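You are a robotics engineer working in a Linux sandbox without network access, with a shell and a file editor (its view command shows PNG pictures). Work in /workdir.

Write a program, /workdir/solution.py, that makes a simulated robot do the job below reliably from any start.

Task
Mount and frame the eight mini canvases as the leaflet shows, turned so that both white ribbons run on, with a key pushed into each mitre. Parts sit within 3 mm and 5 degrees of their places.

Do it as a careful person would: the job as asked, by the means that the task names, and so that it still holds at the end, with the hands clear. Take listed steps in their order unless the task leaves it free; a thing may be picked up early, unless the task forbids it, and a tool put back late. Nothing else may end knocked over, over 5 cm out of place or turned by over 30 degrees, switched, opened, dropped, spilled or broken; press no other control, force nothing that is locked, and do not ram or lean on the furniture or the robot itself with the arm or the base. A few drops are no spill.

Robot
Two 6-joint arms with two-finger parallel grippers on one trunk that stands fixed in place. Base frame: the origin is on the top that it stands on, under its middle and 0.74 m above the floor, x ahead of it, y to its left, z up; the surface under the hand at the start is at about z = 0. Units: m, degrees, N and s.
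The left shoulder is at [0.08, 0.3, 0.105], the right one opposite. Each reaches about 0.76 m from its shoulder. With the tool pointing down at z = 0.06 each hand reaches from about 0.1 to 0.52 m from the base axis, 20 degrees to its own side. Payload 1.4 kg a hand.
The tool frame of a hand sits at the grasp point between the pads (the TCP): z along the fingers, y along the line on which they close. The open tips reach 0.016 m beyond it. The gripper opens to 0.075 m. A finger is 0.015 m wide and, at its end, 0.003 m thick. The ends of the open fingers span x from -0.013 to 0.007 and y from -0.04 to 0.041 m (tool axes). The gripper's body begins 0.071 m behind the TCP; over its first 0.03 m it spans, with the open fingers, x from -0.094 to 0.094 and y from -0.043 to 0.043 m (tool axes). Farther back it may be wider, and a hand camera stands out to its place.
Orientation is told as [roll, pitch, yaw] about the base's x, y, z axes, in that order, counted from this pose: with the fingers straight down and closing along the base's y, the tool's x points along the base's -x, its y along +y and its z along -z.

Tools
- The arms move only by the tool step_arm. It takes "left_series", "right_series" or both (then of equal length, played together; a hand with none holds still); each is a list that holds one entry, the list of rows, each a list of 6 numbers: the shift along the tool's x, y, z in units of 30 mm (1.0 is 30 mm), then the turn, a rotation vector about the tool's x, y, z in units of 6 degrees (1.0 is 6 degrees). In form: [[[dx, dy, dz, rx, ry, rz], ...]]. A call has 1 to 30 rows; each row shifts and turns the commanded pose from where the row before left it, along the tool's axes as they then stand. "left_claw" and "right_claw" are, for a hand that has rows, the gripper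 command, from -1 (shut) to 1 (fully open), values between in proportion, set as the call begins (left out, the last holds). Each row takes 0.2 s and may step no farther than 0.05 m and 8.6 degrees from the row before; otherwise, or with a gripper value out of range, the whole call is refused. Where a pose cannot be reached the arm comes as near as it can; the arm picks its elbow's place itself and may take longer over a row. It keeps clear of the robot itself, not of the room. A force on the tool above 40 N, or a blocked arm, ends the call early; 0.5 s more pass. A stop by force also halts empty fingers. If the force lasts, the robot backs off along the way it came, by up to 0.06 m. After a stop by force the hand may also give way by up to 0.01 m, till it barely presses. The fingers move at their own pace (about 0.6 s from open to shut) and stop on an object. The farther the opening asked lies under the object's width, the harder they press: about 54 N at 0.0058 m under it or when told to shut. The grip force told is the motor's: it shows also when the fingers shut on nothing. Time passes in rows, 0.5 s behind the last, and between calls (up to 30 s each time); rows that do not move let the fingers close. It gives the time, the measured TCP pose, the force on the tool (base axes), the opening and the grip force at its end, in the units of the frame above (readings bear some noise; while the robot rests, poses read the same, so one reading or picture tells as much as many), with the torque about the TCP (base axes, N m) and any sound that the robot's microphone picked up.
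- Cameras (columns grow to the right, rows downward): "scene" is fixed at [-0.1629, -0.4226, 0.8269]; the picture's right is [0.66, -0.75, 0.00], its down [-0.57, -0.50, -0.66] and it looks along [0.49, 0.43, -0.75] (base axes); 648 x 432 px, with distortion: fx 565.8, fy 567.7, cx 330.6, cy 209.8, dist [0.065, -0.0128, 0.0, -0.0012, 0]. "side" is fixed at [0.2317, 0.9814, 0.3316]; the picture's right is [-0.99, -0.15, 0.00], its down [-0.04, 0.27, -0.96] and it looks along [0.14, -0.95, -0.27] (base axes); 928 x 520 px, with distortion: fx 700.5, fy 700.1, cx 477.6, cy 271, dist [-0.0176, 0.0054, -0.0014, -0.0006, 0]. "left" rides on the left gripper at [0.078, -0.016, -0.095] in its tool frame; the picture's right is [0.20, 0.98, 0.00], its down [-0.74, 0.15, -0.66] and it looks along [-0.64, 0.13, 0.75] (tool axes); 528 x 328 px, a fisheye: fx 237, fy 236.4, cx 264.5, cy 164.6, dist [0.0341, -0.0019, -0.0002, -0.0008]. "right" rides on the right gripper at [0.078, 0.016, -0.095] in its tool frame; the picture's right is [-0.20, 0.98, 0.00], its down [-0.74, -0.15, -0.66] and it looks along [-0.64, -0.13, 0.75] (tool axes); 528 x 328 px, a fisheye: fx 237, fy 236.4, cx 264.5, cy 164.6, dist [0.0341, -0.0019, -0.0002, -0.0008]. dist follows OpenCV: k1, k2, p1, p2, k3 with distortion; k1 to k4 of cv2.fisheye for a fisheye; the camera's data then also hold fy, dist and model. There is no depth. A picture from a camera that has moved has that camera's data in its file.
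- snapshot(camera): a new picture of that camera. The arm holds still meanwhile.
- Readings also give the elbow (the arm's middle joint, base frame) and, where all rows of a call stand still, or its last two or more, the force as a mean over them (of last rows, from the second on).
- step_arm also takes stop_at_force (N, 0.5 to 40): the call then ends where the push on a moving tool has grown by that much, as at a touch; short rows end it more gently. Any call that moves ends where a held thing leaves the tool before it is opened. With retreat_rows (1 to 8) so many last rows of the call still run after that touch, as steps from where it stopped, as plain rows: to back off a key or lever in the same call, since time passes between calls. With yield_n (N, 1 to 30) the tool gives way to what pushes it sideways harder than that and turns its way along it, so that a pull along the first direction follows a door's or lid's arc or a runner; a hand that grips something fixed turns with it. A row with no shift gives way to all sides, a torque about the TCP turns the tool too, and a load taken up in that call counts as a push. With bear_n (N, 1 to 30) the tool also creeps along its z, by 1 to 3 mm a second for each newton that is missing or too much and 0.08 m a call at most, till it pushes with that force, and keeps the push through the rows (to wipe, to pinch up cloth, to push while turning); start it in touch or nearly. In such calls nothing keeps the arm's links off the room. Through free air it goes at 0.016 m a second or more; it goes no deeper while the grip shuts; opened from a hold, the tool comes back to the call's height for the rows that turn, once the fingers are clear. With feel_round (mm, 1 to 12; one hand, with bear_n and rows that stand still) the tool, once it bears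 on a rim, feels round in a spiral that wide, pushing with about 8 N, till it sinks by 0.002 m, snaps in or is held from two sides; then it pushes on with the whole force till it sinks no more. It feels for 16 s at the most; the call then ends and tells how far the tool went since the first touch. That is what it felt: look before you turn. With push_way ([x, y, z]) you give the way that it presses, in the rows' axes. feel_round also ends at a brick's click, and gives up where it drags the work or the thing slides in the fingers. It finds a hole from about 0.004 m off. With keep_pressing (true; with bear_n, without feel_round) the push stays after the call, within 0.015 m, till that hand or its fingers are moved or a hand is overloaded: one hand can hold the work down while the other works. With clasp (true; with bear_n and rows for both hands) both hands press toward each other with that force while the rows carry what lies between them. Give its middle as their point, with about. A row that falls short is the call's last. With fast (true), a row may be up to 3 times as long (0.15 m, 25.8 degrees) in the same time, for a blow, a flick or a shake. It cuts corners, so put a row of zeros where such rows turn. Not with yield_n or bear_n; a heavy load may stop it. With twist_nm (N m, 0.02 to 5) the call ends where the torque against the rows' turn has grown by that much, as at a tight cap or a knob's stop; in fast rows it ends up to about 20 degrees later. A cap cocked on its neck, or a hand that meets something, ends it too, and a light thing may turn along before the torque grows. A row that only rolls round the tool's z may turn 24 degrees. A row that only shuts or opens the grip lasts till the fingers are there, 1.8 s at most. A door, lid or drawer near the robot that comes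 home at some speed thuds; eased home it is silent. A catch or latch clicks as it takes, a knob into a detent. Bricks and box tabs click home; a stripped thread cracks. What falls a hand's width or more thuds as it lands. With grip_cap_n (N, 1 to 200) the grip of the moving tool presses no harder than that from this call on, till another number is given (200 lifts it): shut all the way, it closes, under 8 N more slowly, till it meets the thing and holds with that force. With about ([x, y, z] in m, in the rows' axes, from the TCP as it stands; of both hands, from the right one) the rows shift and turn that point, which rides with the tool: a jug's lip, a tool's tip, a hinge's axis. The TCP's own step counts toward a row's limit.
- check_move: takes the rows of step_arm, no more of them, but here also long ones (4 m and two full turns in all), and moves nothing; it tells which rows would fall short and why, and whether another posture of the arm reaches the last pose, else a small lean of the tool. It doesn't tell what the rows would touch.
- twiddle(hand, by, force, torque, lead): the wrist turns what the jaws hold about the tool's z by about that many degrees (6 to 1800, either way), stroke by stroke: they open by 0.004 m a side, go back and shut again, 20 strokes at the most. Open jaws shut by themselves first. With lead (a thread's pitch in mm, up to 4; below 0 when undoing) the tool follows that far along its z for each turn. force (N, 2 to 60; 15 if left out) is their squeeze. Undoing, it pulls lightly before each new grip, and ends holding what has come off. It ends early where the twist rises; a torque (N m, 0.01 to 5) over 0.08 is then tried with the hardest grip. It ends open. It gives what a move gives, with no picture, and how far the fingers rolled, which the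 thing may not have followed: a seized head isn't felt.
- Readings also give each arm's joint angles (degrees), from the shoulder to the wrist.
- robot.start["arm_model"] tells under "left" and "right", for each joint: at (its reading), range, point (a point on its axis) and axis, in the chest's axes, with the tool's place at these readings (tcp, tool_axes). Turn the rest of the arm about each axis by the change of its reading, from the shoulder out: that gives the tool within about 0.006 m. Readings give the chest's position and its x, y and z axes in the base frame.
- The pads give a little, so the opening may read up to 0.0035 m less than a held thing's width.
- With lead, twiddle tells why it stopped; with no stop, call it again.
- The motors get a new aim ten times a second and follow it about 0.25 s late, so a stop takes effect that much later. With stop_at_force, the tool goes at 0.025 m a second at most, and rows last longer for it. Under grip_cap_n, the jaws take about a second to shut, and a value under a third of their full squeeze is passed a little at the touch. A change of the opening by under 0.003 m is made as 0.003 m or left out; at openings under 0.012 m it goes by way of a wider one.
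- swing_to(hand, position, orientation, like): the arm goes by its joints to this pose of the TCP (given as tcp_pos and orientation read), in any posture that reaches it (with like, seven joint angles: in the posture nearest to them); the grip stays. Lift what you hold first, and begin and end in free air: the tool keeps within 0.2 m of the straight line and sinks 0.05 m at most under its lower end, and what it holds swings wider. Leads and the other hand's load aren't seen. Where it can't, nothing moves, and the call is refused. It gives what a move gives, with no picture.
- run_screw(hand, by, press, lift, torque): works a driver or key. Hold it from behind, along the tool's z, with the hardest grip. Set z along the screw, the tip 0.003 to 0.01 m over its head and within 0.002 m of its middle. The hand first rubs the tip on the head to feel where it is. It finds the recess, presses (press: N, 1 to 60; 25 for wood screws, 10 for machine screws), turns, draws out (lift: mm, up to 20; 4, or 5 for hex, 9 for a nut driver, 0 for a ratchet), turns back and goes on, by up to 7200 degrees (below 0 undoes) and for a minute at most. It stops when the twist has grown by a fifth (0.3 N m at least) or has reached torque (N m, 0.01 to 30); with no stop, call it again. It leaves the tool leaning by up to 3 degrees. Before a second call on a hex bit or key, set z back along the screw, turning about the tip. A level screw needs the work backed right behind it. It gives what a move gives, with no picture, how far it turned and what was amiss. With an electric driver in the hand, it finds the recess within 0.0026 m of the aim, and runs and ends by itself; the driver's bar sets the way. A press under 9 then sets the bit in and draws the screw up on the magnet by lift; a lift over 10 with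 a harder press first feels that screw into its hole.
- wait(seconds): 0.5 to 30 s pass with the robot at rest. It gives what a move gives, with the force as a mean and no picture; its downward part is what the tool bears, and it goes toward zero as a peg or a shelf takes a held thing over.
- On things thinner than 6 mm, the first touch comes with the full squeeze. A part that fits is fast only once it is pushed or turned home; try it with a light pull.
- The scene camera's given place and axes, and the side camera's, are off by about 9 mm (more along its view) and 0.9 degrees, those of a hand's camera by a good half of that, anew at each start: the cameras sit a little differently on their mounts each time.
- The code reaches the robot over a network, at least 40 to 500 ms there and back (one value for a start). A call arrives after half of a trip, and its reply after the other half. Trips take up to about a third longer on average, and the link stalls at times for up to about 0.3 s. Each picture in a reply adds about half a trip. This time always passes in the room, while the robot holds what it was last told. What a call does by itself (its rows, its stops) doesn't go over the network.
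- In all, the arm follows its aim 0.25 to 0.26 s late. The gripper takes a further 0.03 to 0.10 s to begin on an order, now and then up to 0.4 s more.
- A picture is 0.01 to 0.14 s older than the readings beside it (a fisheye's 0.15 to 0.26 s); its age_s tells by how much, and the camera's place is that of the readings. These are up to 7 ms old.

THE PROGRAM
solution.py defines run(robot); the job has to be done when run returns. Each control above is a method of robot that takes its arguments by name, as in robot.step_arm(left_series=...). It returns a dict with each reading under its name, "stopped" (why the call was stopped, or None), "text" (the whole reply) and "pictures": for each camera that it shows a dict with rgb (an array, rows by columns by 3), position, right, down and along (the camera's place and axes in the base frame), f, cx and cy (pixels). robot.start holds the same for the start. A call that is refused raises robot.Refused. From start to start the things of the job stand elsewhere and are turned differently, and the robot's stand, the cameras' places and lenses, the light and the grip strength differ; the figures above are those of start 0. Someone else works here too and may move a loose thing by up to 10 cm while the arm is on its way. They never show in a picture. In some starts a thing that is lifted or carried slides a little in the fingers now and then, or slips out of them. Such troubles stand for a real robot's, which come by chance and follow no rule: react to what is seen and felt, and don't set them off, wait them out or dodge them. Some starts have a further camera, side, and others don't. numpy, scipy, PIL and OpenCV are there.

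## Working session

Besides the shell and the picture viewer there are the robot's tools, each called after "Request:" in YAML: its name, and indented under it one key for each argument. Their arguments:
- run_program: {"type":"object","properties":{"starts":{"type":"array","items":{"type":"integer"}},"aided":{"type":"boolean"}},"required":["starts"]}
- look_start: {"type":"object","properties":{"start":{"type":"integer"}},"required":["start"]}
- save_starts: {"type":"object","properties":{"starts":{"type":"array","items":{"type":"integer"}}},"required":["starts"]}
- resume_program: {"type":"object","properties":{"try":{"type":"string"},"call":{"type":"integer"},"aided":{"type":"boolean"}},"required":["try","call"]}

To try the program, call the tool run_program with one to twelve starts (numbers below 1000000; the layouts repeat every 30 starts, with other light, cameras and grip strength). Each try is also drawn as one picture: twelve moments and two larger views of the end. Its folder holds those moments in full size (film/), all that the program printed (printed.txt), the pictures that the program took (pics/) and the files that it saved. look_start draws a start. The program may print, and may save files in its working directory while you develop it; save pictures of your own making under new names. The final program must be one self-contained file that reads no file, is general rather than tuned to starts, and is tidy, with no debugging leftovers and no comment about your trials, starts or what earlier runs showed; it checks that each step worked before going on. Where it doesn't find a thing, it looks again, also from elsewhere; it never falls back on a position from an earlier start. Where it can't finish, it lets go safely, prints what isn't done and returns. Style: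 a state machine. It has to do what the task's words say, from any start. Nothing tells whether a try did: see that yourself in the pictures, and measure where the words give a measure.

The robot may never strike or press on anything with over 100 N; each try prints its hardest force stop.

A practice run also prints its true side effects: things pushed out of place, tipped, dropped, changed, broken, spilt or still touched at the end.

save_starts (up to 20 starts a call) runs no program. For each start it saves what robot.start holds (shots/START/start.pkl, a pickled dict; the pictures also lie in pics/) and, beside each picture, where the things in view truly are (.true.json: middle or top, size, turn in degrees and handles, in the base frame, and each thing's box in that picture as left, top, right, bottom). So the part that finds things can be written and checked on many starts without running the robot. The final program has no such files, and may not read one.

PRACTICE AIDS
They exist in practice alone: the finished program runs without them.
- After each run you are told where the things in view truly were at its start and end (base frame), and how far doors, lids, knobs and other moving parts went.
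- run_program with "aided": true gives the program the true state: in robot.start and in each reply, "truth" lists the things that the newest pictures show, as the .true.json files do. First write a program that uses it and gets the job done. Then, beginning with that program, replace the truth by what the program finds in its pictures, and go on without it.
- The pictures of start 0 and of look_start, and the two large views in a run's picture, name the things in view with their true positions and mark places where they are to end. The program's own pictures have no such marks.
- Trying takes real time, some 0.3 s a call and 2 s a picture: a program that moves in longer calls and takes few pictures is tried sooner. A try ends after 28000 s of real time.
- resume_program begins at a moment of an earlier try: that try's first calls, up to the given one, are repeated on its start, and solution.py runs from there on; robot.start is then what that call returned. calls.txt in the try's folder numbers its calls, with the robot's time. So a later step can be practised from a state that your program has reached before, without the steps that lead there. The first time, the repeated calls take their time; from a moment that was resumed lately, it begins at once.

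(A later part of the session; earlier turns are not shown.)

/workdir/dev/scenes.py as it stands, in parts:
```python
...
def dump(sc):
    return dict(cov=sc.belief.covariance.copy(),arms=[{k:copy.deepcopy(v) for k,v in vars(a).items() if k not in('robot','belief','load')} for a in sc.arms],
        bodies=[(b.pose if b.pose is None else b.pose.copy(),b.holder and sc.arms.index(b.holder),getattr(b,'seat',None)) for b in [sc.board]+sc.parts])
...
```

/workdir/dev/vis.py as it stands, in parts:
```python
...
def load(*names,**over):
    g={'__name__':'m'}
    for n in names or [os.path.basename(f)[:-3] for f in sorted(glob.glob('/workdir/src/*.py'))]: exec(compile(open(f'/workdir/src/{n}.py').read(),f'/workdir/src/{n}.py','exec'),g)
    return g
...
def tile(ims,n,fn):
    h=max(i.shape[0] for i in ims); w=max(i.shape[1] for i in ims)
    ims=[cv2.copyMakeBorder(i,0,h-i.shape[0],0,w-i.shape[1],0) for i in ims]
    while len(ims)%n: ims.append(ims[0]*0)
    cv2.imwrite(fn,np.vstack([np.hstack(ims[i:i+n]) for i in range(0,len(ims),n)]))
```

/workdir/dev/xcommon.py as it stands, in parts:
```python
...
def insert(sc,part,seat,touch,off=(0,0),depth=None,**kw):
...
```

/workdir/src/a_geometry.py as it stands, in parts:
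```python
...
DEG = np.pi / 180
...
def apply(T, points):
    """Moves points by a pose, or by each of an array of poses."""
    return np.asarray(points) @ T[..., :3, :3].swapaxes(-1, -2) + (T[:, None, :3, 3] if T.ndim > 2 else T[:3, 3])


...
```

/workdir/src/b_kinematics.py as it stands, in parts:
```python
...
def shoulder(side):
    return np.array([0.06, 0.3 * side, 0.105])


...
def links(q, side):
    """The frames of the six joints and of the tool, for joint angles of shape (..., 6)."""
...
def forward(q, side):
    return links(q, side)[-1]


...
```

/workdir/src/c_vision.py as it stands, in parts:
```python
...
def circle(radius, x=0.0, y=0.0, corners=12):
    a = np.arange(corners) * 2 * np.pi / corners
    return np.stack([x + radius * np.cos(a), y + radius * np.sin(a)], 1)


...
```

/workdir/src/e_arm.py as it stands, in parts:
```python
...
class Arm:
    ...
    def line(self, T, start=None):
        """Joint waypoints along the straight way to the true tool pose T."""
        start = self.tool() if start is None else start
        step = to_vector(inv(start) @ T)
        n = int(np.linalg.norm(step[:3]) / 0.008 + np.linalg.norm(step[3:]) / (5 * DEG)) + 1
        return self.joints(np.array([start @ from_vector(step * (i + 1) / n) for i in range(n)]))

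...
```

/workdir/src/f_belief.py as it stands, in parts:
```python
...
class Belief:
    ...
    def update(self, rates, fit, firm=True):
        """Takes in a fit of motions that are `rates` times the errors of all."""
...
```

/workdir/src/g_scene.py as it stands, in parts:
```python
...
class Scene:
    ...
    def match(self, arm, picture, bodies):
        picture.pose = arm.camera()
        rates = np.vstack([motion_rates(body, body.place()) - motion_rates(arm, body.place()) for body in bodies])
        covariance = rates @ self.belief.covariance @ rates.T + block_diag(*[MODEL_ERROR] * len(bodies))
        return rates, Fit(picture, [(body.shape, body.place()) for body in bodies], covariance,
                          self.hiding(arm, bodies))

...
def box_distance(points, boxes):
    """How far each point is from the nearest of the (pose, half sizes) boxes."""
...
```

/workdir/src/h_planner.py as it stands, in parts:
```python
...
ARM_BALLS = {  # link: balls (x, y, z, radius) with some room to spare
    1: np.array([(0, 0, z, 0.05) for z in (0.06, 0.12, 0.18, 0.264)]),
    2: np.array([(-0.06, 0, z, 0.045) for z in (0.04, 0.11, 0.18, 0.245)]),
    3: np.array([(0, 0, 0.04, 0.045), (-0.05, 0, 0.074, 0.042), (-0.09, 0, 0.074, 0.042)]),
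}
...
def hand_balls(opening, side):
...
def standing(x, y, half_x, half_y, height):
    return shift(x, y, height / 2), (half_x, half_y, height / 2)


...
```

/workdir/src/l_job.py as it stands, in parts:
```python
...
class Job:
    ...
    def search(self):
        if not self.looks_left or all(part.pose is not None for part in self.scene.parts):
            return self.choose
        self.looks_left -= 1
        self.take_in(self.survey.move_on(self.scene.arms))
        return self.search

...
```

```bash
cd /workdir && cat src/j_views.py src/k_finder.py
```

```text
# --------------------------------------------------------------------------------------
# Looking the table over
# --------------------------------------------------------------------------------------

CELL = 0.005  # of maps of the table
COARSE = 3  # pixels to a ray, where a whole picture is foreseen
SURVEY_OPENING = 0.012


def grid(xs, ys, z=0.0):
    return np.stack([*np.meshgrid(xs, ys, indexing="ij"), np.full((len(xs), len(ys)), z)], -1)


def grown(mask, pixels):
    disc = cv2.getStructuringElement(cv2.MORPH_ELLIPSE, (2 * pixels + 1, 2 * pixels + 1))
    return cv2.dilate(mask.astype(np.uint8), disc) > 0


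def balanced_hsv(rgb, table):
    """Hue, saturation and value of colours, in a light in which the table is white."""
    return cv2.cvtColor((rgb / table).astype(np.float32), cv2.COLOR_RGB2HSV)


def behind(eye, points, boxes, balls=np.zeros((0, 4))):
    """Which points are hidden from the eye by one of the boxes or balls."""
    lines, hidden = points - eye, np.zeros(len(points), bool)
    for T, half in boxes:
        start, along = apply(inv(T), eye), lines @ T[:3, :3] + 1e-12
        a, b = (-start - half) / along, (half - start) / along
        hidden |= np.maximum(np.minimum(a, b).max(1), 0) < np.minimum(np.maximum(a, b).min(1), 1)
    centres = balls[:, :3] - eye
    ahead = unit(lines) @ centres.T
    return hidden | ((ahead > 0) & ((centres ** 2).sum(1) - ahead ** 2 < balls[:, 3] ** 2)).any(1)


class View:
    """A hand camera's picture and what it should show. The table is in sight where it is `clear`."""

    def __init__(self, scene, arm, picture):
        self.scene, self.arm, self.picture = scene, arm, picture
        picture.pose = arm.camera()
        pixels = picture.lattice(COARSE)
        self.rays = picture.rays(pixels.reshape(-1, 2))
        eye, rays = picture.pose[:3, 3], self.rays @ picture.pose[:3, :3].T
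        points = eye + rays * (eye[2] / np.maximum(-rays[:, 2:], 1e-3))
        room, own = Room(scene, arm), arm_balls(arm, arm.q[None], np.zeros((0, 4)))[0]
        hidden = behind(eye, points, room.foot + room.posts, np.vstack([own[:8], room.other[0]]))
        hidden |= np.isfinite(look_along(picture.pose, self.rays, scene.hiding(arm)[:1])[0])
        hidden |= ~picture.inside(pixels.reshape(-1, 2)) | (np.linalg.norm(points - eye, axis=1) > 0.6)
        self.past_robot = ~grown(self.enlarged(hidden), 2)
        if scene.board.pose is not None:
            hidden |= behind(eye, points, room.tall)
        self.clear = ~grown(self.enlarged(hidden), 2)
        self.renderings = {}
        soft = cv2.GaussianBlur(picture.rgb, (0, 0), 0.7)
        ground = soft[self.clear & self.enlarged(np.isinf(self.foreseen()[0]))]
        grey = ground[np.ptp(ground, axis=1) < 0.2 * ground.max(1)]
        self.hsv = balanced_hsv(soft, np.median(grey if len(grey) > 500 else soft.reshape(-1, 3), 0))

    def foreseen(self, but=None):
        """For each ray, the depth and the colour (hue, saturation, value) that the known things give."""
        depth, colours = np.full(len(self.rays), np.inf), np.zeros((len(self.rays), 3), np.float32)
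        for body in self.scene.known():
            if body is not but:
                if body not in self.renderings:
                    self.renderings[body] = look_along(self.picture.pose, self.rays, [(body.shape, body.place())])
                nearer = self.renderings[body][0] < depth
                depth[nearer], colours[nearer] = (values[nearer] for values in self.renderings[body])
        return depth, balanced_hsv(colours[None], MATERIALS["table"][0])[0]

    def enlarged(self, values):
        """From one value a ray to one a pixel."""
        width, height = self.picture.size
        values = values.reshape(-(-height // COARSE), -1, *values.shape[1:])
        return values.repeat(COARSE, 0).repeat(COARSE, 1)[:height, :width]

    def shows(self, points):
        return self.picture.lookup(self.picture.pixels(points), self.clear)

    def guess_board(self):
        """Where the table, as seen from above, looks most like the board, and how much so."""
        def tones(rgb):
            return np.sqrt(cv2.GaussianBlur(rgb, (0, 0), 0.8))

        plan = grid(*(np.arange(CELL / 2 - half, half, CELL) for half in (0.11, 0.175)))
        eye = shift(z=50)
        _, pattern = look_along(eye, unit(plan.reshape(-1, 3) - eye[:3, 3]), [(board_shape(), np.eye(4))])
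        pattern, n = pattern.reshape(plan.shape), 110
        middle = self.picture.pose[:2, 3]
        points = grid(*(middle[:, None] + np.arange(-n, n + 1) * CELL), PLINTH_TOP)
        top, shown = self.picture.sample(self.picture.pixels(points)), self.shows(points)
        top[~shown] = np.median(self.picture.rgb[self.clear], 0)
        guesses = []
        for yaw in range(-88, 90, 4):
            turned = cv2.warpAffine(top, cv2.getRotationMatrix2D((n, n), -yaw, 1), top.shape[:2],
                                    borderMode=cv2.BORDER_REPLICATE)
            scores = cv2.matchTemplate(tones(turned), tones(pattern), cv2.TM_CCOEFF_NORMED)
            best = np.unravel_index(scores.argmax(), scores.shape)
            offset = (best + (np.array(pattern.shape[:2]) - 1) / 2 - n) * CELL
            guesses.append((flat(*middle, yaw * DEG) @ shift(*offset), scores[best]))
        return max(guesses, key=lambda guess: guess[1])


def sharpness(eye, points):
    """How well things on the table show from the eye, from 0 to 1."""
    distance = np.linalg.norm(points - eye, axis=-1)
    return np.clip((0.52 - distance * np.sqrt(distance / eye[..., 2])) / 0.2, 0, 1)


class Survey:
    """Chooses the postures to look from. `wanted` tells how much each of the `spots` calls for a look."""

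    def __init__(self, scene):
        self.scene = scene
        spots = grid(np.arange(-0.04, 0.8, 0.025), np.arange(-1, 1, 0.025)).reshape(-1, 3)
        reach = np.min([np.linalg.norm(spots - shoulder(arm.side), axis=1) for arm in scene.arms], 0)
        self.spots = spots[reach < 0.74]
        self.wanted = np.zeros(len(self.spots))
        self.map = grid(np.arange(0.05, 0.6, CELL), np.arange(-0.6, 0.6, CELL))
        self.bare = np.zeros(self.map.shape[:2], bool)
        self.leaflet_votes = np.zeros(len(LEAFLET_PLACES))
        self.outlooks = {arm: self.sample_outlooks(arm) for arm in scene.arms}

    def sample_outlooks(self, arm):
        """Random postures with the hand high and the camera looking down, and how well each shows each spot."""
        low, high = np.array([(-110, -35, 45, 40, 45, -112), (110, 50, 130, 85, 135, 112)]) * DEG
        q = np.random.default_rng(0).uniform(low, high, (8000, 6))
        balls, cameras = arm_balls(arm, q, hand_balls(FULL_OPENING, arm.side)), forward(q, arm.side) @ arm.mount
        good = ((balls[:, 8:, 2] - balls[:, 8:, 3]).min(1) > 0.08) & (cameras[:, 2, 2] < -0.68)
        q, cameras = q[good][:1200], cameras[good][:1200]
        lens = Picture(self.scene.robot.start["pictures"][arm.name])
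        pixels = lens.lattice(1)
        depth, _ = look_along(arm.mount, lens.rays(pixels.reshape(-1, 2)), [(hand_shape(SURVEY_OPENING), np.eye(4))])
        clear = ~grown(np.isfinite(depth).reshape(pixels.shape[:2]) | ~lens.inside(pixels), 22)
        return q, np.array([lens.lookup(lens.project(apply(inv(T), self.spots)), clear)
                            * sharpness(T[:3, 3], self.spots) for T in cameras], np.float32)

    def want(self, middle, radius, weight=1.0):
        """Calls for looks round a place."""
        wanted = weight * np.exp(-0.5 * (np.linalg.norm(self.spots[:, :2] - middle[:2], axis=1) / radius) ** 2)
        self.wanted = np.maximum(self.wanted, wanted * (box_distance(self.spots, bench_boxes(self.scene)) > 0))

    def move_on(self, arms):
        """Takes one of the arms to where its camera shows most of what is wanted, and returns it."""
        options = []
        for arm in arms:
            q, coverage = self.outlooks[arm]
            effort = abs(q - arm.q).max(1) + abs(self.scene.other(arm).q - PARKED).max()
            gains = coverage @ self.wanted / (1 + effort / (400 * DEG))
            gains *= Room(self.scene, arm, parked=True).gaps(q, FULL_OPENING) > 0.025
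            options += [(gains[i], arm, i) for i in np.argsort(-gains)[:8]]
        for _, arm, i in sorted(options, key=lambda option: -option[0]):
            q, coverage = self.outlooks[arm]
            park(self.scene, self.scene.other(arm))
            self.wanted *= 1 - 0.4 * coverage[i]
            coverage[i] = 0
            try:
                travel(self.scene, arm, q[i], SURVEY_OPENING)
                return arm
            except NoWay:
                continue
        raise NoWay

    def note(self, view):
        """Takes in what a view shows. Spots where something unexplained lies stay wanted."""
        picture, eye = view.picture, view.picture.pose[:3, 3]
        covered = view.enlarged(np.isfinite(view.foreseen()[0]))
        bare = (view.hsv[..., 1] < 0.13) & (abs(view.hsv[..., 2] - 1) < 0.55) & view.clear & ~covered
        settled = ~grown(~(bare | grown(covered, 4)), 2) & view.clear
        self.wanted *= 1 - 0.8 * picture.lookup(picture.pixels(self.spots), settled) * sharpness(eye, self.spots)
        self.bare |= picture.lookup(picture.pixels(self.map), bare) & (sharpness(eye, self.map) > 0.2)

    def note_leaflet(self, view):
        """Narrows down where the leaflet stands, by where its white margins could show against the table."""
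        picture, plane = view.picture, self.scene.board.pose @ LEAFLET_PLANE
        for sign, place in itertools.product((1, -1), range(len(LEAFLET_PLACES))):
            edge = LEAFLET_PLACES[place] + sign * LEAFLET_HALF
            points = grid(edge + sign * np.array([-7, -5, 5, 8, 12]) * MM, np.linspace(0.011, 0.07, 12))
            points = apply(plane, points[..., [2, 0, 1]])
            pixels = picture.pixels(points)
            if picture.lookup(pixels, view.past_robot).all() and np.linalg.norm(points[0, 0] - picture.pose[:3, 3]) < 0.42:
                tones = np.log(picture.sample(pixels).min(-1) + 5)
                steps = tones[:2].mean(0) - tones[2:].max(0)
                self.leaflet_votes[place] += np.clip((min(steps[:2].mean(), np.median(steps)) - 0.06) / 0.08, -0.5, 1)
        self.scene.leaflet_places = LEAFLET_PLACES[self.leaflet_votes > self.leaflet_votes.max() - 1.2]

    def free_spots(self, part):
        """Poses at which a part could be set down, and how much of the ground round each was not seen bare."""
        chance, n, (x, y, height) = np.random.default_rng(0), 6000, part.size
        poses = from_vectors(chance.uniform((0.08, -0.55, 0), (0.55, 0.55, 0), (n, 3)),
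                             chance.uniform(-np.pi, np.pi, (n, 1)) * (0, 0, 1))
        ground = grid(*(np.linspace(-half, half, int(half / 0.006) + 1) for half in (x + 0.018, y + 0.018)))
        ground = apply(poses, ground.reshape(-1, 3))
        cells = np.clip((ground - self.map[0, 0])[..., :2] / CELL + 0.5, 0, np.array(self.bare.shape) - 1).astype(int)
        clutter = 1 - self.bare[cells[..., 0], cells[..., 1]].mean(1)
        room = Room(self.scene, self.scene.arms[0], [part])
        free = [i for i in np.flatnonzero(clutter < 0.2)[:900]
                if box_distance(ground[i] + (0, 0, 0.002), room.low + room.tall + room.foot).min() > 0][:350]
        poses = poses[free]
        if not part.holder and is_toppled(part.pose) or part.holder and is_toppled(DOWN @ part.pose):
            tilts = turn(0, chance.choice((-20, 20, 160, 200), len(poses)) * DEG)
            poses = resting(poses @ tilts @ shift(z=-height / 2), skin(part.shape, 150)[0], [])
        return poses, 10 * clutter[free]
# --------------------------------------------------------------------------------------
# Finding parts by their colours and silhouettes
# --------------------------------------------------------------------------------------

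TINTS = {  # hue and its tolerance (degrees), least and most saturation, most brightness (the table's is 1)
    "purple": (267, 22, 0.22, 2, 9), "blue": (222, 18, 0.25, 2, 9), "teal": (182, 18, 0.25, 2, 9),
    "green": (112, 28, 0.22, 2, 9), "pink": (330, 18, 0.18, 2, 9), "red": (0, 11, 0.3, 2, 9),
    "orange": (22, 8, 0.4, 2, 9), "yellow": (53, 11, 0.3, 2, 9),
    "bar": (31.5, 7, 0.27, 0.68, 9), "key": (18, 12, 0.12, 0.52, 0.95),
}
FALLEN = spread(4, 6)  # the covariance of a part that may lie anyhow


def likeness(hsv, material, leeway=1.0):
    """How much colours are like a material's, from 0 to 1."""
    hue, tolerance, least, most, brightest = TINTS[material]
    tests = ((leeway * tolerance - abs(wrap(hsv[..., 0] - hue, 360))) / (0.6 * tolerance),
             (hsv[..., 1] - least) / 0.1, (leeway * most - hsv[..., 1]) / 0.1, (brightest - hsv[..., 2]) / 0.2)
    return np.clip(np.minimum.reduce(tests) + 0.5, 0, 1)


def resting(poses, points, boxes):
    """The poses, raised or lowered till the points rest on the table or on level boxes."""
    points = apply(poses, points)
    ground = np.zeros(points.shape[:2])
    for T, half in boxes:
        over = (abs((points - T[:3, 3]) @ T[:3, :2]) < half[:2]).all(-1)
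        ground = np.maximum(ground, over * (T[2, 3] + half[2]))
    poses[:, 2, 3] += (ground - points[..., 2]).max(1)
    return poses


class Finder:
    """Seeks one part in one view. `telling` marks the pixels where its colour would mean something."""

    def __init__(self, view, part):
        self.view, self.part, self.picture, self.scene = view, part, view.picture, view.scene
        self.depth, expected = view.foreseen(but=part)
        self.telling = view.clear & ~grown(view.enlarged(likeness(expected, part.material, 1.6) > 0.3), 3)
        self.like = likeness(view.hsv, part.material) * self.telling

    def cover(self, poses, count, margin=0.0):
        """For the silhouette at each pose: its area in the part's colour and its telling area, in pixels."""
        _, points, normals = skin(self.part.shape, count, margin)
        seen = inv(self.picture.pose) @ poses
        points, normals = apply(seen, points), normals @ seen[:, :3, :3].swapaxes(1, 2)
        areas = np.maximum(-(points * normals).sum(-1), 0) / (points ** 2).sum(-1) ** 1.5 * self.picture.focal.prod()
        pixels = self.picture.project(points)
        return [(areas * self.picture.lookup(pixels, image)).sum(1) for image in (self.like, self.telling)]

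    def overlap(self, T):
        """The shares of the silhouette, and of a rim round it, that have the part's colour."""
        (like, area), (wider_like, wider_area) = (np.ravel(self.cover(T[None], 3000, m)) for m in (0.0, 0.005))
        return like / (area + 10), (wider_like - like) / max(wider_area - area, 10)

    def patch(self, T, points):
        """The share of these points that tell anything, and the share of those that have the part's colour."""
        pixels = self.picture.pixels(apply(T, points.reshape(-1, 3)))
        telling, like = (self.picture.lookup(pixels, image) for image in (self.telling, self.like))
        return telling.mean(), like.sum() / max(telling.sum(), 1)

    def in_sight(self, T):
        """Whether enough of the part would show to tell what it is. Of a long bar one end will do."""
        points = skin(self.part.shape, 3000, 0.005)[1]
        ends = [self.patch(T, points[points[:, 0] * sign > 0.75 * self.part.size[0]])[0] > 0.55 for sign in (1, -1)]
        shown = self.patch(T, points)[0]
        return shown > 0.55 and all(ends) or self.part.kind == "long bar" and shown > 0.68 and any(ends)

    def ends_there(self, T):
        """Whether the part's colour is seen to stop at its ends."""
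        (x, y, height), stops = self.part.size, []
        for sign in (1, -1):
            patches = [self.patch(T, grid(sign * (x + np.linspace(0.002, 0.012, 5)), np.linspace(-y, y, 7), z))
                       for z in (0, height)]
            if any(shown > 0.5 for shown, _ in patches):
                stops.append(any(shown > 0.5 and like < 0.3 for shown, like in patches))
        return all(stops) and len(stops) > (self.part.kind != "long bar")

    def is_gone(self):
        """Whether the part would show plainly where it is believed to be, and does not."""
        T, eye = self.part.pose, self.picture.pose[:3, 3]
        points = apply(T, skin(self.part.shape, 150)[1])
        pixels, distances = self.picture.pixels(points), np.linalg.norm(points - eye, axis=1)
        unhidden = self.picture.lookup(pixels, self.view.enlarged(self.depth)) > distances - 0.01
        plain = unhidden & self.picture.lookup(pixels, self.telling) & (distances < 0.3)
        return plain.mean() > 0.6 and self.overlap(T)[0] < 0.2

    def agrees(self):
        """Whether the colours fit the believed pose."""
        inside, rim = self.overlap(self.part.pose)
        return inside > 0.5 and rim < 0.45 and not (self.part.colour and self.ribbon_turn(self.part.pose))

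    def blobs(self):
        """For each patch of the part's colour that could be it, the rays (base frame) through its pixels."""
        mask = cv2.morphologyEx((self.like > 0.5).astype(np.uint8), cv2.MORPH_CLOSE,
                                np.ones((9, 9) if self.part.colour else (1, 1), np.uint8))
        count, labels, stats, _ = cv2.connectedComponentsWithStats(mask)
        eye = self.picture.pose[:3, 3]
        for label in sorted(range(1, count), key=lambda i: -stats[i, cv2.CC_STAT_AREA])[:12]:
            rays = self.picture.rays(np.argwhere(labels == label)[:, ::-1]) @ self.picture.pose[:3, :3].T
            distances = eye[2] / np.maximum(-rays[:, 2], 0.1)
            size = (distances ** 2).sum() / self.picture.focal.prod() / (4 * self.part.size[0] * self.part.size[1])
            if len(rays) > 45 and 0.25 < size < 7 and np.median(distances) < 0.45:
                yield rays

    def best_pose(self, rays, fallen):
        """The pose whose silhouette best covers a patch, found by random trials that narrow down."""
        chance, eye, (half, _, height) = np.random.default_rng(0), self.picture.pose[:3, 3], self.part.size
        count, n, centre = 160 if half > 0.05 else 90, 900 if fallen else 350, shift(z=height / 2)
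        rays = rays[chance.integers(len(rays), size=(2, n))]
        ends = eye + rays * ((height / 2 + fallen * chance.uniform(0, 0.035, n) - eye[2]) / rays[..., 2])[..., None]
        along = ends[1] - ends[0]
        poses = from_vectors(ends.mean(0), np.arctan2(along[:, 1:2], along[:, :1]) * (0, 0, 1))
        poses = poses @ from_vectors(chance.normal(size=(n, 1)) * (0.25 * half, 0, 0), np.zeros((n, 3)))
        if fallen and self.part.kind == "key":
            poses = poses @ turn(0, chance.integers(2, size=n) * np.pi / 2)
        boxes = [box for box in Room(self.scene, self.view.arm, [self.part]).low
                 if fallen and box_distance(ends[0, :40], [box]).min() < half + 0.02]
        support = np.vstack(skin(self.part.shape, 150)[:2]) - centre[:3, 3]
        steps = np.array([0.12 * half + 0.002, 0.004, 0.004, 0.3 * fallen, fallen * 0.005 / half, 0.005 / half])
        for scale in (1.0, 0.7, 0.5, 0.3, 0.2, 0.1):
            poses = resting(poses, support, boxes)
            like, area = self.cover(poses @ inv(centre), count)
            best = poses[np.argsort(-(2 * like - area) / (like.max() + 1) + 4 * poses[:, 2, 3])[:10]]
            trials = chance.normal(size=(n // 2, 6)) * steps * scale
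            trials[:, 5] += np.pi * (chance.random(n // 2) < 0.2)
            poses = np.vstack([best, best[chance.integers(10, size=n // 2)] @ from_vectors(trials[:, :3], trials[:, 3:])])
        return best[0] @ inv(centre)

    def ribbon_turn(self, T):
        """By how much a canvas's pose has to be turned to have its ribbon where it shows; None if that is unclear."""
        steps = np.linspace(-21, 21, 22)
        spots = grid(steps, steps, CANVAS_HEIGHT / MM)
        middle = np.polyval(np.polyfit((-25, 0, 25), RIBBONS[self.part.colour], 2), spots[..., 0])
        ribbon, scores = np.exp(-0.5 * ((spots[..., 1] - middle) / 3.5) ** 2), []
        for quarter in range(4):
            pixels = self.picture.pixels(apply(T @ turn(2, quarter * np.pi / 2), spots * MM))
            shown = self.picture.lookup(pixels, self.view.clear)
            if shown.mean() < 0.6:
                return None
            scores.append(np.corrcoef(ribbon[shown], -self.picture.lookup(pixels, self.view.hsv)[shown][:, 1])[0, 1])
        second, best = np.sort(scores)[-2:]
        return np.argmax(scores) * np.pi / 2 if best > 0.5 and best > second + 0.15 else None

    def fitted(self, T, covariance):
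        """The pose that the picture's edges give near T, and the share of the outline that they confirm."""
        self.part.assume(T, covariance)
        _, fit = self.scene.match(self.view.arm, self.picture, [self.part])
        self.part.pose = None
        return fit.pose(), fit.shares[0]

    def is_convincing(self, T, share, level):
        inside, rim = self.overlap(T)
        if self.part.material == "bar" and not (inside > 0.88 and self.ends_there(T)):
            return False
        if level and box_distance(apply(T, [(0, 0, 0.005)]), Room(self.scene, self.view.arm).low)[0] < 0:
            return False
        return inside > 0.55 and rim < (0.2 if self.part.kind == "key" else 0.35) and share > (0.7 if level else 0.55)

    def candidates(self, fallen):
        for rays in self.blobs():
            T, covariance = self.best_pose(rays, fallen), FALLEN
            inside, rim = self.overlap(T)
            if inside < 0.55 or rim > 0.45 or not self.in_sight(T):
                continue
            level = tilt_of(T) < 8 * DEG and T[2, 3] < 0.004
            if level:
                T, covariance = flat(*T[:2, 3], yaw_of(T)), lying(3, 0.3 / self.part.size[0] ** 0.7)
            flips = (0, np.pi) if self.part.material == "bar" else (0,)
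            T, share = max((self.fitted(T @ turn(2, flip), covariance) for flip in flips), key=lambda fit: fit[1])
            angle = self.ribbon_turn(T) if self.part.colour else 0
            if angle is not None and self.is_convincing(T, share, level):
                yield T @ turn(2, angle), covariance, share

    def find(self, fallen=False):
        """Tells whether the view shows the part; if so, the belief takes it in."""
        self.part.pose = None
        found = max(self.candidates(fallen), key=lambda candidate: candidate[2], default=None)
        if found:
            self.part.assume(*found[:2])
            self.scene.observe(self.view.arm, self.picture, [self.part], least=0.4)
        return found is not None
```

```bash
cd /workdir && cat dev/m.py dev/fake.py dev/feas.py dev/ed.py dev/layouts.py; cat > dev/sc.py <<'E'
import sys,pickle,re; sys.path.insert(0,'/workdir/dev')
from m import *
D=[]
for s in (0,1,4): D+=pickle.load(open(f'/workdir/runs/015_start{s}/cm.pkl','rb'))
for d in D[:4]: print(d[2][:600]); print()
E
export OMP_NUM_THREADS=1 OPENBLAS_NUM_THREADS=1; python dev/sc.py
```

```text
import sys,cv2,numpy as np
sys.path.insert(0,'/workdir/dev')
from vis import tile
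n=int(sys.argv[1]); s=float(sys.argv[2])
ims=[]
for f in sys.argv[3:]:
    im=cv2.imread(f); im=(255*(im/255.)**.75).astype(np.uint8)
    im=cv2.resize(im,None,fx=s,fy=s,interpolation=cv2.INTER_CUBIC); cv2.putText(im,f.split('/')[-1][:-4],(4,14),0,.5,(0,255,255),1); ims.append(im)
tile(ims,n,'/workdir/v/a.png')
import sys; sys.path.insert(0,'/workdir/dev')
from vis import *
from layouts import layout,BY,LEAF
class Fake:
    class Refused(Exception): pass
    def __init__(s,n): s.start=pickle.load(open(f'/workdir/shots/{n}/start.pkl','rb'))
def true_by(n):
    L=[t for t in layout(n) if t['name']=='long frame bar']
    return BY[n]
def fill(g,scene,n,sd=(6,4)):
    used=set()
    for t in layout(n):
        nm=t['name'].replace(' mini','').replace(' frame','').replace('bow-tie ','')
        p=next((p for p in scene.parts if p.name==nm and p not in used),None)
        if p is None: continue
        used.add(p); p.assume(g['flat'](*t['centre'][:2],t['yaw']*g['DEG']),g['lying'](*sd))
from fake import *
import time
g=load(); globals().update(g)
for s in (map(int,sys.argv[1:]) if sys.argv[1:] else range(30)):
    R=Fake(s); j=Job(R); sc=j.scene; sc.board.assume(flat(.271 if s==23 else .321,BY[s],0),lying(10,1)); sc.leaflet_places=(LEAF.get(s,0)+np.array([-3,3]))*MM; fill(g,sc,s); o=[]; t=time.time()
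    if s==1: sc.parts[2].assume(flat(.624,-.472,-136*DEG),lying(1,1))
    j.survey=sv=Survey.__new__(Survey); sv.scene=sc; sv.map=grid(np.arange(0.05, 0.6, CELL), np.arange(-0.6, 0.6, CELL)); sv.bare=sv.map[...,1]<BY[s]+.33
    for kind in ('canvas','short bar','long bar','key'):
        todo=[p for p in sc.parts if p.kind==kind and p.pose is not None]
        o+=['?']*sum(p.kind==kind and p.pose is None for p in sc.parts)
        while todo:
            p=min(todo,key=lambda p:Planner(sc,p,j.free_seats(p)).direct().cost); c=j.plan(p)
            if not np.isfinite(c.cost) or p.detours>3: o.append('XX'+p.name[:3]); c=c._replace(seat=j.free_seats(p)[0])
            else:
                pit=np.degrees(np.arccos(np.clip(-c.grip[2,2],-1,1))); o.append('%s%s%.1f'%('*' if c.seat is None else '',c.arm.name[0],c.cost)+('/%d'%round(pit) if pit>1 else ''))
            if c.seat is None: p.pose=c.goal; p.detours+=1
            else: p.seat=c.seat; p.pose=sc.board.pose@p.seat; todo.remove(p)
        o.append('|')
    print(s,BY[s],' '.join(o),'%.0fs'%(time.time()-t),flush=True)
def sub(f,a,b,n=1):
    f='/workdir/'+(f if '/' in f else __import__('glob').glob('/workdir/src/'+f+'_*.py')[0][9:])
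    s=open(f).read(); assert s.count(a)>=1,(f,a); assert n!=1 or s.count(a)==1,('many',f,a); open(f,'w').write(s.replace(a,b))
def between(f,a,b,new):
    f='/workdir/'+(f if '/' in f else __import__('glob').glob('/workdir/src/'+f+'_*.py')[0][9:])
    s=open(f).read(); i=s.index(a); j=s.index(b,i) if b else len(s); open(f,'w').write(s[:i]+new+s[j:])
import json,glob,numpy as np
def layout(s):
    th={}
    for f in glob.glob(f'/workdir/shots/{s}/pics/*.true.json'):
        for t in json.load(open(f))['things']: th[(t['name'],tuple(t['centre']))]=t
    return [t for k,t in sorted(th.items())]
BY={0: 0.0748, 1: -0.1252, 2: -0.1252, 3: 0.1748, 4: 0.0748, 5: -0.3252, 6: -0.0252, 7: -0.3252, 8: -0.1252, 9: -0.0252, 10: -0.0252, 11: -0.3252, 12: 0.0248, 13: -0.1252, 14: -0.0252, 15: -0.0252, 16: 0.0748, 17: -0.2252, 18: -0.2252, 19: 0.0248, 20: 0.1748, 21: 0.0748, 22: -0.1252, 23: 0.1248, 24: 0.1748, 25: 0.1748, 26: -0.1252, 27: 0.0248, 28: -0.0252, 29: -0.3252}
if __name__=='__main__':
  for s in range(30):
    o=[]
    for t in layout(s):
        c=np.array(t['centre'][:2]); d=[np.linalg.norm(c-[.06,y]) for y in(.3,-.3)]
        if min(d)>0.52 or min(d)<0.2: o.append('%s %.2f/%.2f'%(t['name'][:4],*d))
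    print(s,BY[s],' | '.join(o))
LEAF={3:-81,4:-28,5:12,8:-12,10:-18,15:18,20:-22,23:-9}Traceback (most recent call last):
  File "/workdir/dev/sc.py", line 2, in <module>
    from m import *
  File "/workdir/dev/m.py", line 4, in <module>
    n=int(sys.argv[1]); s=float(sys.argv[2])
          ~~~~~~~~^^^
IndexError: list index out of range
```

```bash
cd /workdir && cat dev/vis.py; cat > dev/sc.py <<'E'
import sys,pickle,re; sys.path.insert(0,'/workdir/dev')
from vis import *
g=load(); globals().update(g)
D=[]
for s in (0,1,4): D+=pickle.load(open(f'/workdir/runs/015_start{s}/cm.pkl','rb'))
for d in D[:4]: print(d[2][:700]); print()
E
export OMP_NUM_THREADS=1 OPENBLAS_NUM_THREADS=1; python dev/sc.py
```

```text
import pickle,sys,glob,os
def load(*names,**over):
    g={'__name__':'m'}
    for n in names or [os.path.basename(f)[:-3] for f in sorted(glob.glob('/workdir/src/*.py'))]: exec(compile(open(f'/workdir/src/{n}.py').read(),f'/workdir/src/{n}.py','exec'),g)
    return g
import cv2,numpy as np
def dots(fit):
    return [(o.place(fit.pose(i))[0],fit.errors.get(i,np.zeros(len(o.points)))) for i,o in fit.outlines.items()]
def draw(rgb,D,scale=3,crop=None,gamma=.7,text=''):
    im=(255*(np.clip(rgb,0,255)/255)**gamma).astype(np.uint8)
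    im=cv2.resize(im,None,fx=scale,fy=scale,interpolation=cv2.INTER_CUBIC)
    for px,er in D:
        for p,e in zip(px,er):
            cv2.circle(im,tuple(int(v) for v in np.round(((p+.5)*scale-.5)*16)),16 if scale<3 else 20,(0,255,0) if abs(e)<1 else (255,0,0),-1,cv2.LINE_AA,4)
    if crop: im=im[max(0,int(crop[1]*scale)):int(crop[3]*scale),max(0,int(crop[0]*scale)):int(crop[2]*scale)]
    im=np.ascontiguousarray(im[...,::-1])
    if text: cv2.putText(im,text,(3,14),0,.5,(0,0,0),3); cv2.putText(im,text,(3,14),0,.5,(0,255,255),1)
    return im
def tile(ims,n,fn):
    h=max(i.shape[0] for i in ims); w=max(i.shape[1] for i in ims)
    ims=[cv2.copyMakeBorder(i,0,h-i.shape[0],0,w-i.shape[1],0) for i in ims]
    while len(ims)%n: ims.append(ims[0]*0)
    cv2.imwrite(fn,np.vstack([np.hstack(ims[i:i+n]) for i in range(0,len(ims),n)]))
left hand would fall short: row 4, 5, 6, 7, 8, 9, 10, 11, 12, 13, 14, 15, 16, 17, 18, 19, 20, 21 (row 4: the arm would meet the robot's body; short by 0.063 m and 17.0 degrees; another posture of the arm reaches the last pose)

every row is in reach

left hand would fall short: row 19, 20, 21, 22, 23, 24, 25, 26, 27, 28, 29, 30 (row 19: the arm would meet the robot's body; short by 0.009 m and 0.0 degrees; no clear posture reaches the last pose from here)

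every row is in reach
```

```bash
cd /workdir && cat > dev/sc.py <<'E'
import sys,pickle,re; sys.path.insert(0,'/workdir/dev')
from vis import *
g=load(); globals().update(g)
D=[]
for s in (0,1,4): D+=pickle.load(open(f'/workdir/runs/015_start{s}/cm.pkl','rb'))
F=[];C=[];B=[]
for side,qs,t in D:
    if t.startswith('REF'): continue
    m=re.match(r'.*fall short: row ([\d, ]+) \(row (\d+): (.*?);(.*)',t)
    bad=[int(x)-1 for x in m.group(1).split(',')] if m else []
    if m and 'body' not in m.group(3): continue
    for i in range(4,30):
        if i not in bad: F.append((side,qs[i]))
        else:
            C.append((side,qs[i]))
            if i-1 not in bad and i>4: B.append((side,qs[i-1],qs[i],float(re.search(r'short by ([\d.]+) m',t).group(1)) if i==bad[0] else np.nan))
if __name__=='__main__':
    print(len(F),len(C),len(B))
    import collections
    print(collections.Counter(re.sub(r'[\d.]+','#',re.sub(r'row [\d, ]+\(','(',t)) for _,_,t in D).most_common(10))
    import matplotlib; 
E
export OMP_NUM_THREADS=1 OPENBLAS_NUM_THREADS=1; python dev/sc.py; python -c "import sklearn"
```

```text
Traceback (most recent call last):
  File "<string>", line 1, in <module>
    import sklearn
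ModuleNotFoundError: No module named 'sklearn'
```

```bash
cd /workdir && export OMP_NUM_THREADS=1 OPENBLAS_NUM_THREADS=1; ls -la dev/sc.py; python dev/sc.py; echo rc $?; ls dev/*.py | xargs -n1 basename | tr '\n' ' '
```

```text
-rw-r--r-- 1 agent agent 937 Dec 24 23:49 dev/sc.py
rc 0
b1.py b2.py b3.py b4.py ba.py base0.py base1.py bf.py build.py bundle.py c1.py cal.py calls.py col.py col2.py det.py e1.py e2.py e3.py e4.py e5.py e6.py ed.py f1.py fake.py feas.py harness.py hooks.py kin0.py layouts.py leaf.py leaf2.py leaf3.py m.py nud.py over.py p1.py p2.py plot.py q1.py q2.py q3.py q4.py replay.py rough.py sc.py scenes.py shots.py sim.py states.py t1.py t2.py t3.py t4.py t5.py vis.py why.py x1.py x2.py x3.py x4.py x5.py xcommon.py 
```

```bash
cd /workdir && export OMP_NUM_THREADS=1 OPENBLAS_NUM_THREADS=1; sed -i '/^if __name__/,$d' dev/sc.py; cat > dev/sc2.py <<'E'
from sc import *
import collections
print(len(F),len(C),len(B))
for k,v in collections.Counter(re.sub(r'[\d.]+','#',re.sub(r'row [\d, ]+\(','(',t)) for _,_,t in D).most_common(10): print(v,k)
# plot: tcp radius from J1 vs. z ; wrist radius vs z ; and top view
def feats(side,q):
    fr=links(q,side); s=shoulder(side)
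    return fr
ims=[]
for name,fn in (('tcp r,z',lambda fr,s:(np.hypot(*(fr[6][:2,3]-s[:2])),fr[6][2,3])),('wrist r,z',lambda fr,s:(np.hypot(*(fr[4][:2,3]-s[:2])),fr[4][2,3])),('tcp top',lambda fr,s:(fr[6][0,3]+.1,abs(fr[6][1,3]))),('wrist top',lambda fr,s:(fr[4][0,3]+.1,abs(fr[4][1,3])))):
    im=np.full((600,600,3),255,np.uint8)
    for L,c in (([(s,q) for s,q in F[::3]],(0,170,0)),([(s,b) for s,a,b,_ in B],(0,0,255))):
        for side,q in L:
            x,y=fn(links(q,side),shoulder(side)); k=1200 if 'top' not in name else 1000
            cv2.circle(im,(int(x*k),599-int(y*k)),1,c,-1)
    for i in range(0,600,k//10): cv2.line(im,(i,0),(i,599),(200,200,200)); cv2.line(im,(0,599-i),(599,599-i),(200,200,200))
    cv2.putText(im,name,(5,15),0,.5,(0,0,0)); ims.append(im)
tile(ims,2,'/workdir/v/a.png')
E
python dev/sc2.py
```

```text
36424 17864 1155
733 every row is in reach
580 left hand would fall short: (row #: the arm would meet the robot's body; short by # m and # degrees; no clear posture reaches the last pose from here)
271 right hand would fall short: (row #: the arm would meet the robot's body; short by # m and # degrees; no clear posture reaches the last pose from here)
58 left hand would fall short: (row #: the arm would meet the robot's body; short by # m and # degrees; another posture of the arm reaches the last pose)
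53 left hand would fall short: (row #: the arm would meet the robot's body; short by # m and # degrees; no clear posture reaches the last pose from here; it does with the tool turned by [#, #, #] degrees about the base axes)
45 left hand would fall short: (row #: the arm would meet the robot's body; short by # m and # degrees; no clear posture reaches the last pose from here; it does with the tool turned by [-#, #, #] degrees about the base axes)
40 left hand would fall short: (row #: the arm would meet the robot's body; short by # m and # degrees; no clear posture reaches the last pose from here; it does with the tool turned by [-#, #, -#] degrees about the base axes)
38 right hand would fall short: (row #: the arm would meet the robot's body; short by # m and # degrees; no clear posture reaches the last pose from here; it does with the tool turned by [-#, #, #] degrees about the base axes)
35 left hand would fall short: (row #: the arm would meet the robot's body; short by # m and # degrees; no clear posture reaches the last pose from here; it does with the tool turned by [#, #, -#] degrees about the base axes)
35 right hand would fall short: (row #: the arm would meet the robot's body; short by # m and # degrees; another posture of the arm reaches the last pose)
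```

View /workdir/v/a.png

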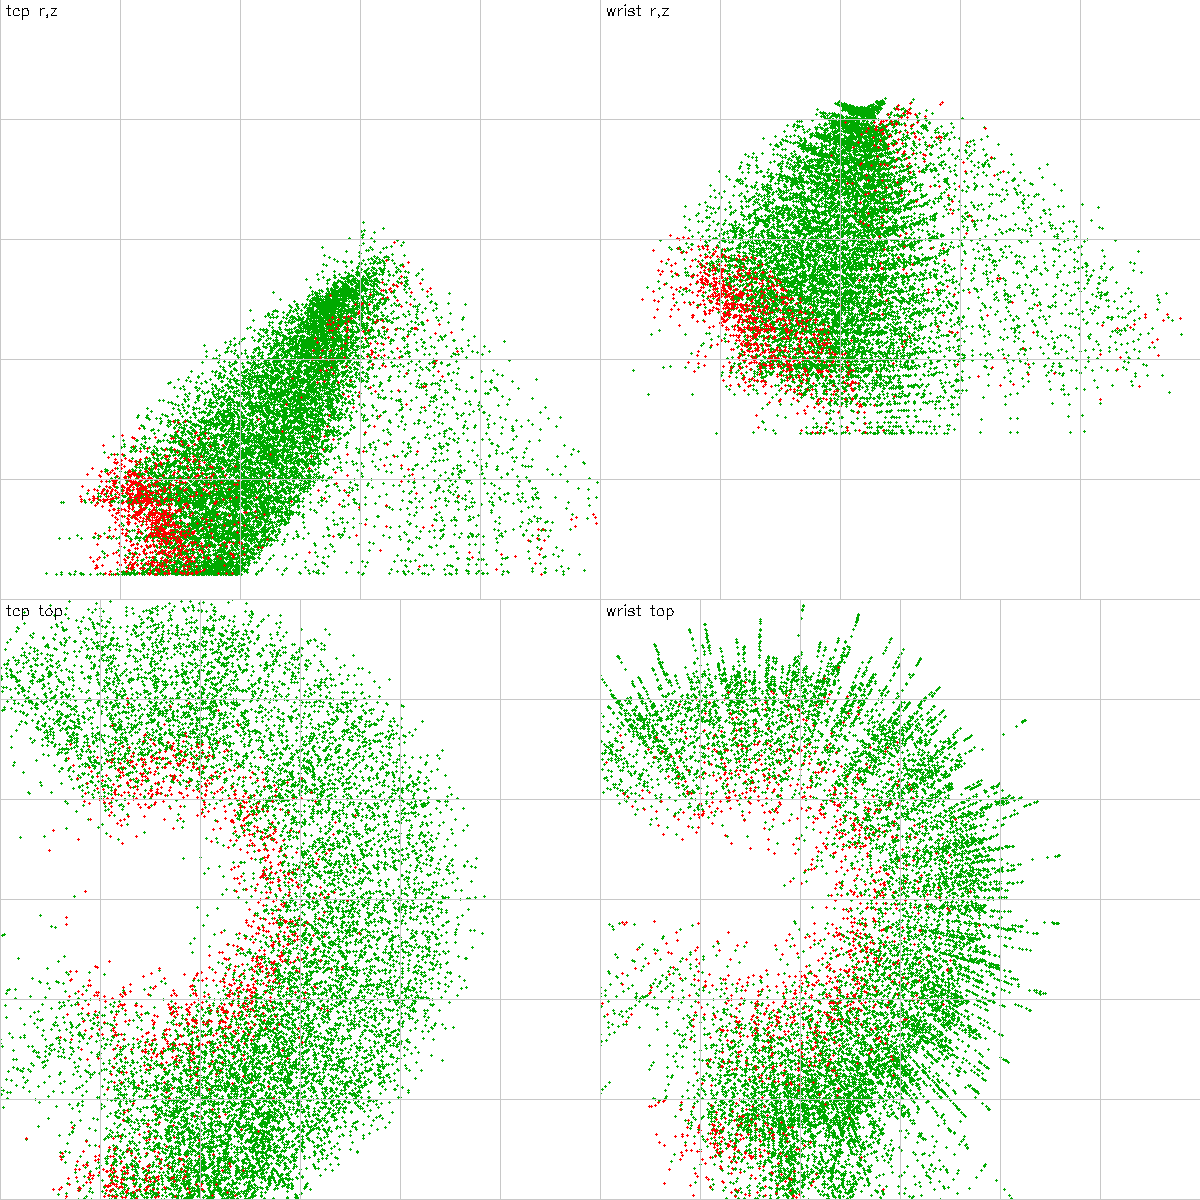

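```bash
cd /workdir && export OMP_NUM_THREADS=1 OPENBLAS_NUM_THREADS=1; cat > dev/sc3.py <<'E'
from sc import *
from scipy.optimize import minimize,least_squares
# suspicious free samples
n=0
for side,qs,t in D:
    r=np.hypot(*(forward(qs[-1],side)[:2,3]-shoulder(side)[:2]))
    m=re.match(r'.*fall short: row ([\d, ]+) \(row',t)
    if r<.085 and (not m or not m.group(1).endswith('30')) and n<8: n+=1; print(round(r,3),np.round(qs[-1]/DEG),t[:200])
E
python dev/sc3.py
```

```text
0.056 [ 21.  -3. 139.  75.  93.  -5.] left hand would fall short: row 22, 23, 24, 25, 26, 27, 28 (row 22: the arm would meet the robot's body; short by 0.01 m and 2.0 degrees; no clear posture reaches the last pose from here)
0.08 [-25. -26. 151.  63.  96. -34.] left hand would fall short: row 23, 24, 25, 26, 27, 28, 29 (row 23: the arm would meet the robot's body; short by 0.007 m and 1.0 degrees; no clear posture reaches the last pose from here)
0.051 [-22.   1. 144.  67.  92.  -3.] left hand would fall short: row 20, 21, 22, 23, 24, 25, 26, 27, 28, 29 (row 20: the arm would meet the robot's body; short by 0.007 m and 1.0 degrees; no clear posture reaches the last pose from here)
0.038 [ 23. -57. 143.  84.  90.  -1.] left hand would fall short: row 19, 20, 21, 22, 23, 24, 25, 26, 27, 28 (row 19: the arm would meet the robot's body; short by 0.005 m and 0.0 degrees; no clear posture reaches the last pose from here)
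0.077 [-31. -40. 147.  72.  90. -42.] left hand would fall short: row 22, 23, 24, 25, 26, 27, 28 (row 22: the arm would meet the robot's body; short by 0.01 m and 1.0 degrees; no clear posture reaches the last pose from here)
0.049 [ 17. -35. 159.  74.  80.  28.] left hand would fall short: row 17, 18, 19, 20, 21, 22, 23, 24, 25, 26, 27, 28, 29 (row 17: the arm would meet the robot's body; short by 0.003 m and 0.0 degrees; no clear posture reaches the last pos
0.066 [-35. -25. 151.  64.  93. -18.] left hand would fall short: row 19, 20, 21, 22, 23, 24, 25, 26, 27, 28 (row 19: the arm would meet the robot's body; short by 0.013 m and 2.0 degrees; no clear posture reaches the last pose from here)
0.06 [-25. -51. 142.  83.  82. -51.] left hand would fall short: row 21, 22, 23, 24, 25, 26, 27, 28 (row 21: the arm would meet the robot's body; short by 0.009 m and 1.0 degrees; no clear posture reaches the last pose from here)
```

```bash
cd /workdir && export OMP_NUM_THREADS=1 OPENBLAS_NUM_THREADS=1; cat > dev/sc.py <<'E'
import sys,pickle,re; sys.path.insert(0,'/workdir/dev')
from vis import *
g=load(); globals().update(g)
D=[]
for s in (0,1,4): D+=pickle.load(open(f'/workdir/runs/015_start{s}/cm.pkl','rb'))
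F=[];B=[]
for side,qs,t in D:
    if t.startswith('REF'): continue
    m=re.match(r'.*fall short: row ([\d, ]+) \(row (\d+): (.*?);(.*)',t)
    if m and 'body' not in m.group(3): continue
    k=int(m.group(2))-1 if m else 30
    F+=[(side,qs[i]) for i in range(4,k) if i>k-4 or i%4==0]
    if 4<k<30: B.append((side,qs[k-1],qs[k],float(re.search(r'short by ([\d.]+) m',t).group(1))))
E
cat > dev/sc3.py <<'E'
from sc import *
from scipy.optimize import minimize,least_squares
print(len(F),len(B))
def frames(L):
    out=[]
    for side,q in L:
        fr=np.array(links(q,side)); M=np.diag([1,side,1,1.]); out.append(M@fr@M)
    return np.array(out)
FF=frames(F); FC=frames([(s,b) for s,a,b,_ in B]); FB=frames([(s,a) for s,a,b,_ in B])
short=np.array([b[3] for b in B]); step=np.linalg.norm(FC[:,6,:3,3]-FB[:,6,:3,3],axis=1)
print(np.percentile(short,[0,10,50,90,100]),np.percentile(step,[0,10,50,90,100]))
pickle.dump((FF,FC,FB,short),open('/workdir/dev/sc.pkl','wb'))
def place(FR,link,balls): return apply(FR[:,link],balls[:,:3])
H=hand_balls(.075,1)
def comps(FR):
    P=place(FR,6,H); n=len(FR)
    def bd(b): return (box_distance(P.reshape(-1,3),[b]).reshape(n,-1)-H[:,3])
    up=place(FR,1,ARM_BALLS[1])
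    return dict(foot=bd(standing(.06,.3,.04,.04,.14)),post=bd(standing(0,0,.03,.03,1)),low=bd(standing(0,0,.05,.05,.06)),plate=bd(standing(.06,.3,.038,.1,.004)),other=bd(standing(.06,-.3,.045,.045,.15)),
      upper=(np.linalg.norm(P[:,:,None]-up[:,None],axis=-1)-ARM_BALLS[1][:,3]).min(2)-H[:,3]+.012)
cc=comps(FC); cf=comps(FF)
names=list(cc); M=np.array([cc[k].min(1) for k in names]); w=M.argmin(0); MF=np.array([cf[k].min(1) for k in names]); wf=MF.argmin(0)
for i,k in enumerate(names):
    if (w==i).any(): print(k,(w==i).sum(),'coll gap',np.round(np.percentile(M[i,w==i],[0,10,50,90,99,100])*1e3),'free',(wf==i).sum(),np.round(np.percentile(MF[i,wf==i],[0,1,5,10])*1e3), 'balls',np.bincount(cc[k][w==i].argmin(1))[:12])
E
python dev/sc3.py
```

```text
13500 1099
[0.003 0.004 0.008 0.013 0.022] [0.00103571 0.00574214 0.01082873 0.01548275 0.02261205]
foot 641 coll gap [-27. -11.   3.  18.  33.  40.] free 4243 [-26. -13.  -1.   5.] balls [ 42  40  18  20 105 133   0   0 176   3   6   1]
post 185 coll gap [-70. -58. -44. -22.  17.  27.] free 3381 [-74. -61. -53. -44.] balls [38 33 18 14 23  5 23  6 13  9  0  0]
low 17 coll gap [-33. -20.  21.  31.  32.  32.] free 450 [-33. -19.  -5.  -2.] balls [3 4 0 0 0 0 0 0 4 0 1 0]
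plate 58 coll gap [ 1.  7. 19. 29. 38. 39.] free 731 [ 1.  3. 10. 16.] balls [ 0  0  0  0  0  0  0  0  1  0 15 12]
other 12 coll gap [-7. -3. 10. 35. 41. 42.] free 114 [-11.  -9.   4.  12.] balls [3 6 1 0 1 1]
upper 186 coll gap [-29. -21. -12.   4.  25.  26.] free 4581 [-23. -13.  -5.   2.] balls [  0   0   0   0   0   0   0   0 186]
```

```bash
cd /workdir && export OMP_NUM_THREADS=1 OPENBLAS_NUM_THREADS=1; python dev/m.py 1 1.4 start0/pics/000_scene.png start0/pics/000_side.png
```

```text
(no output)
```

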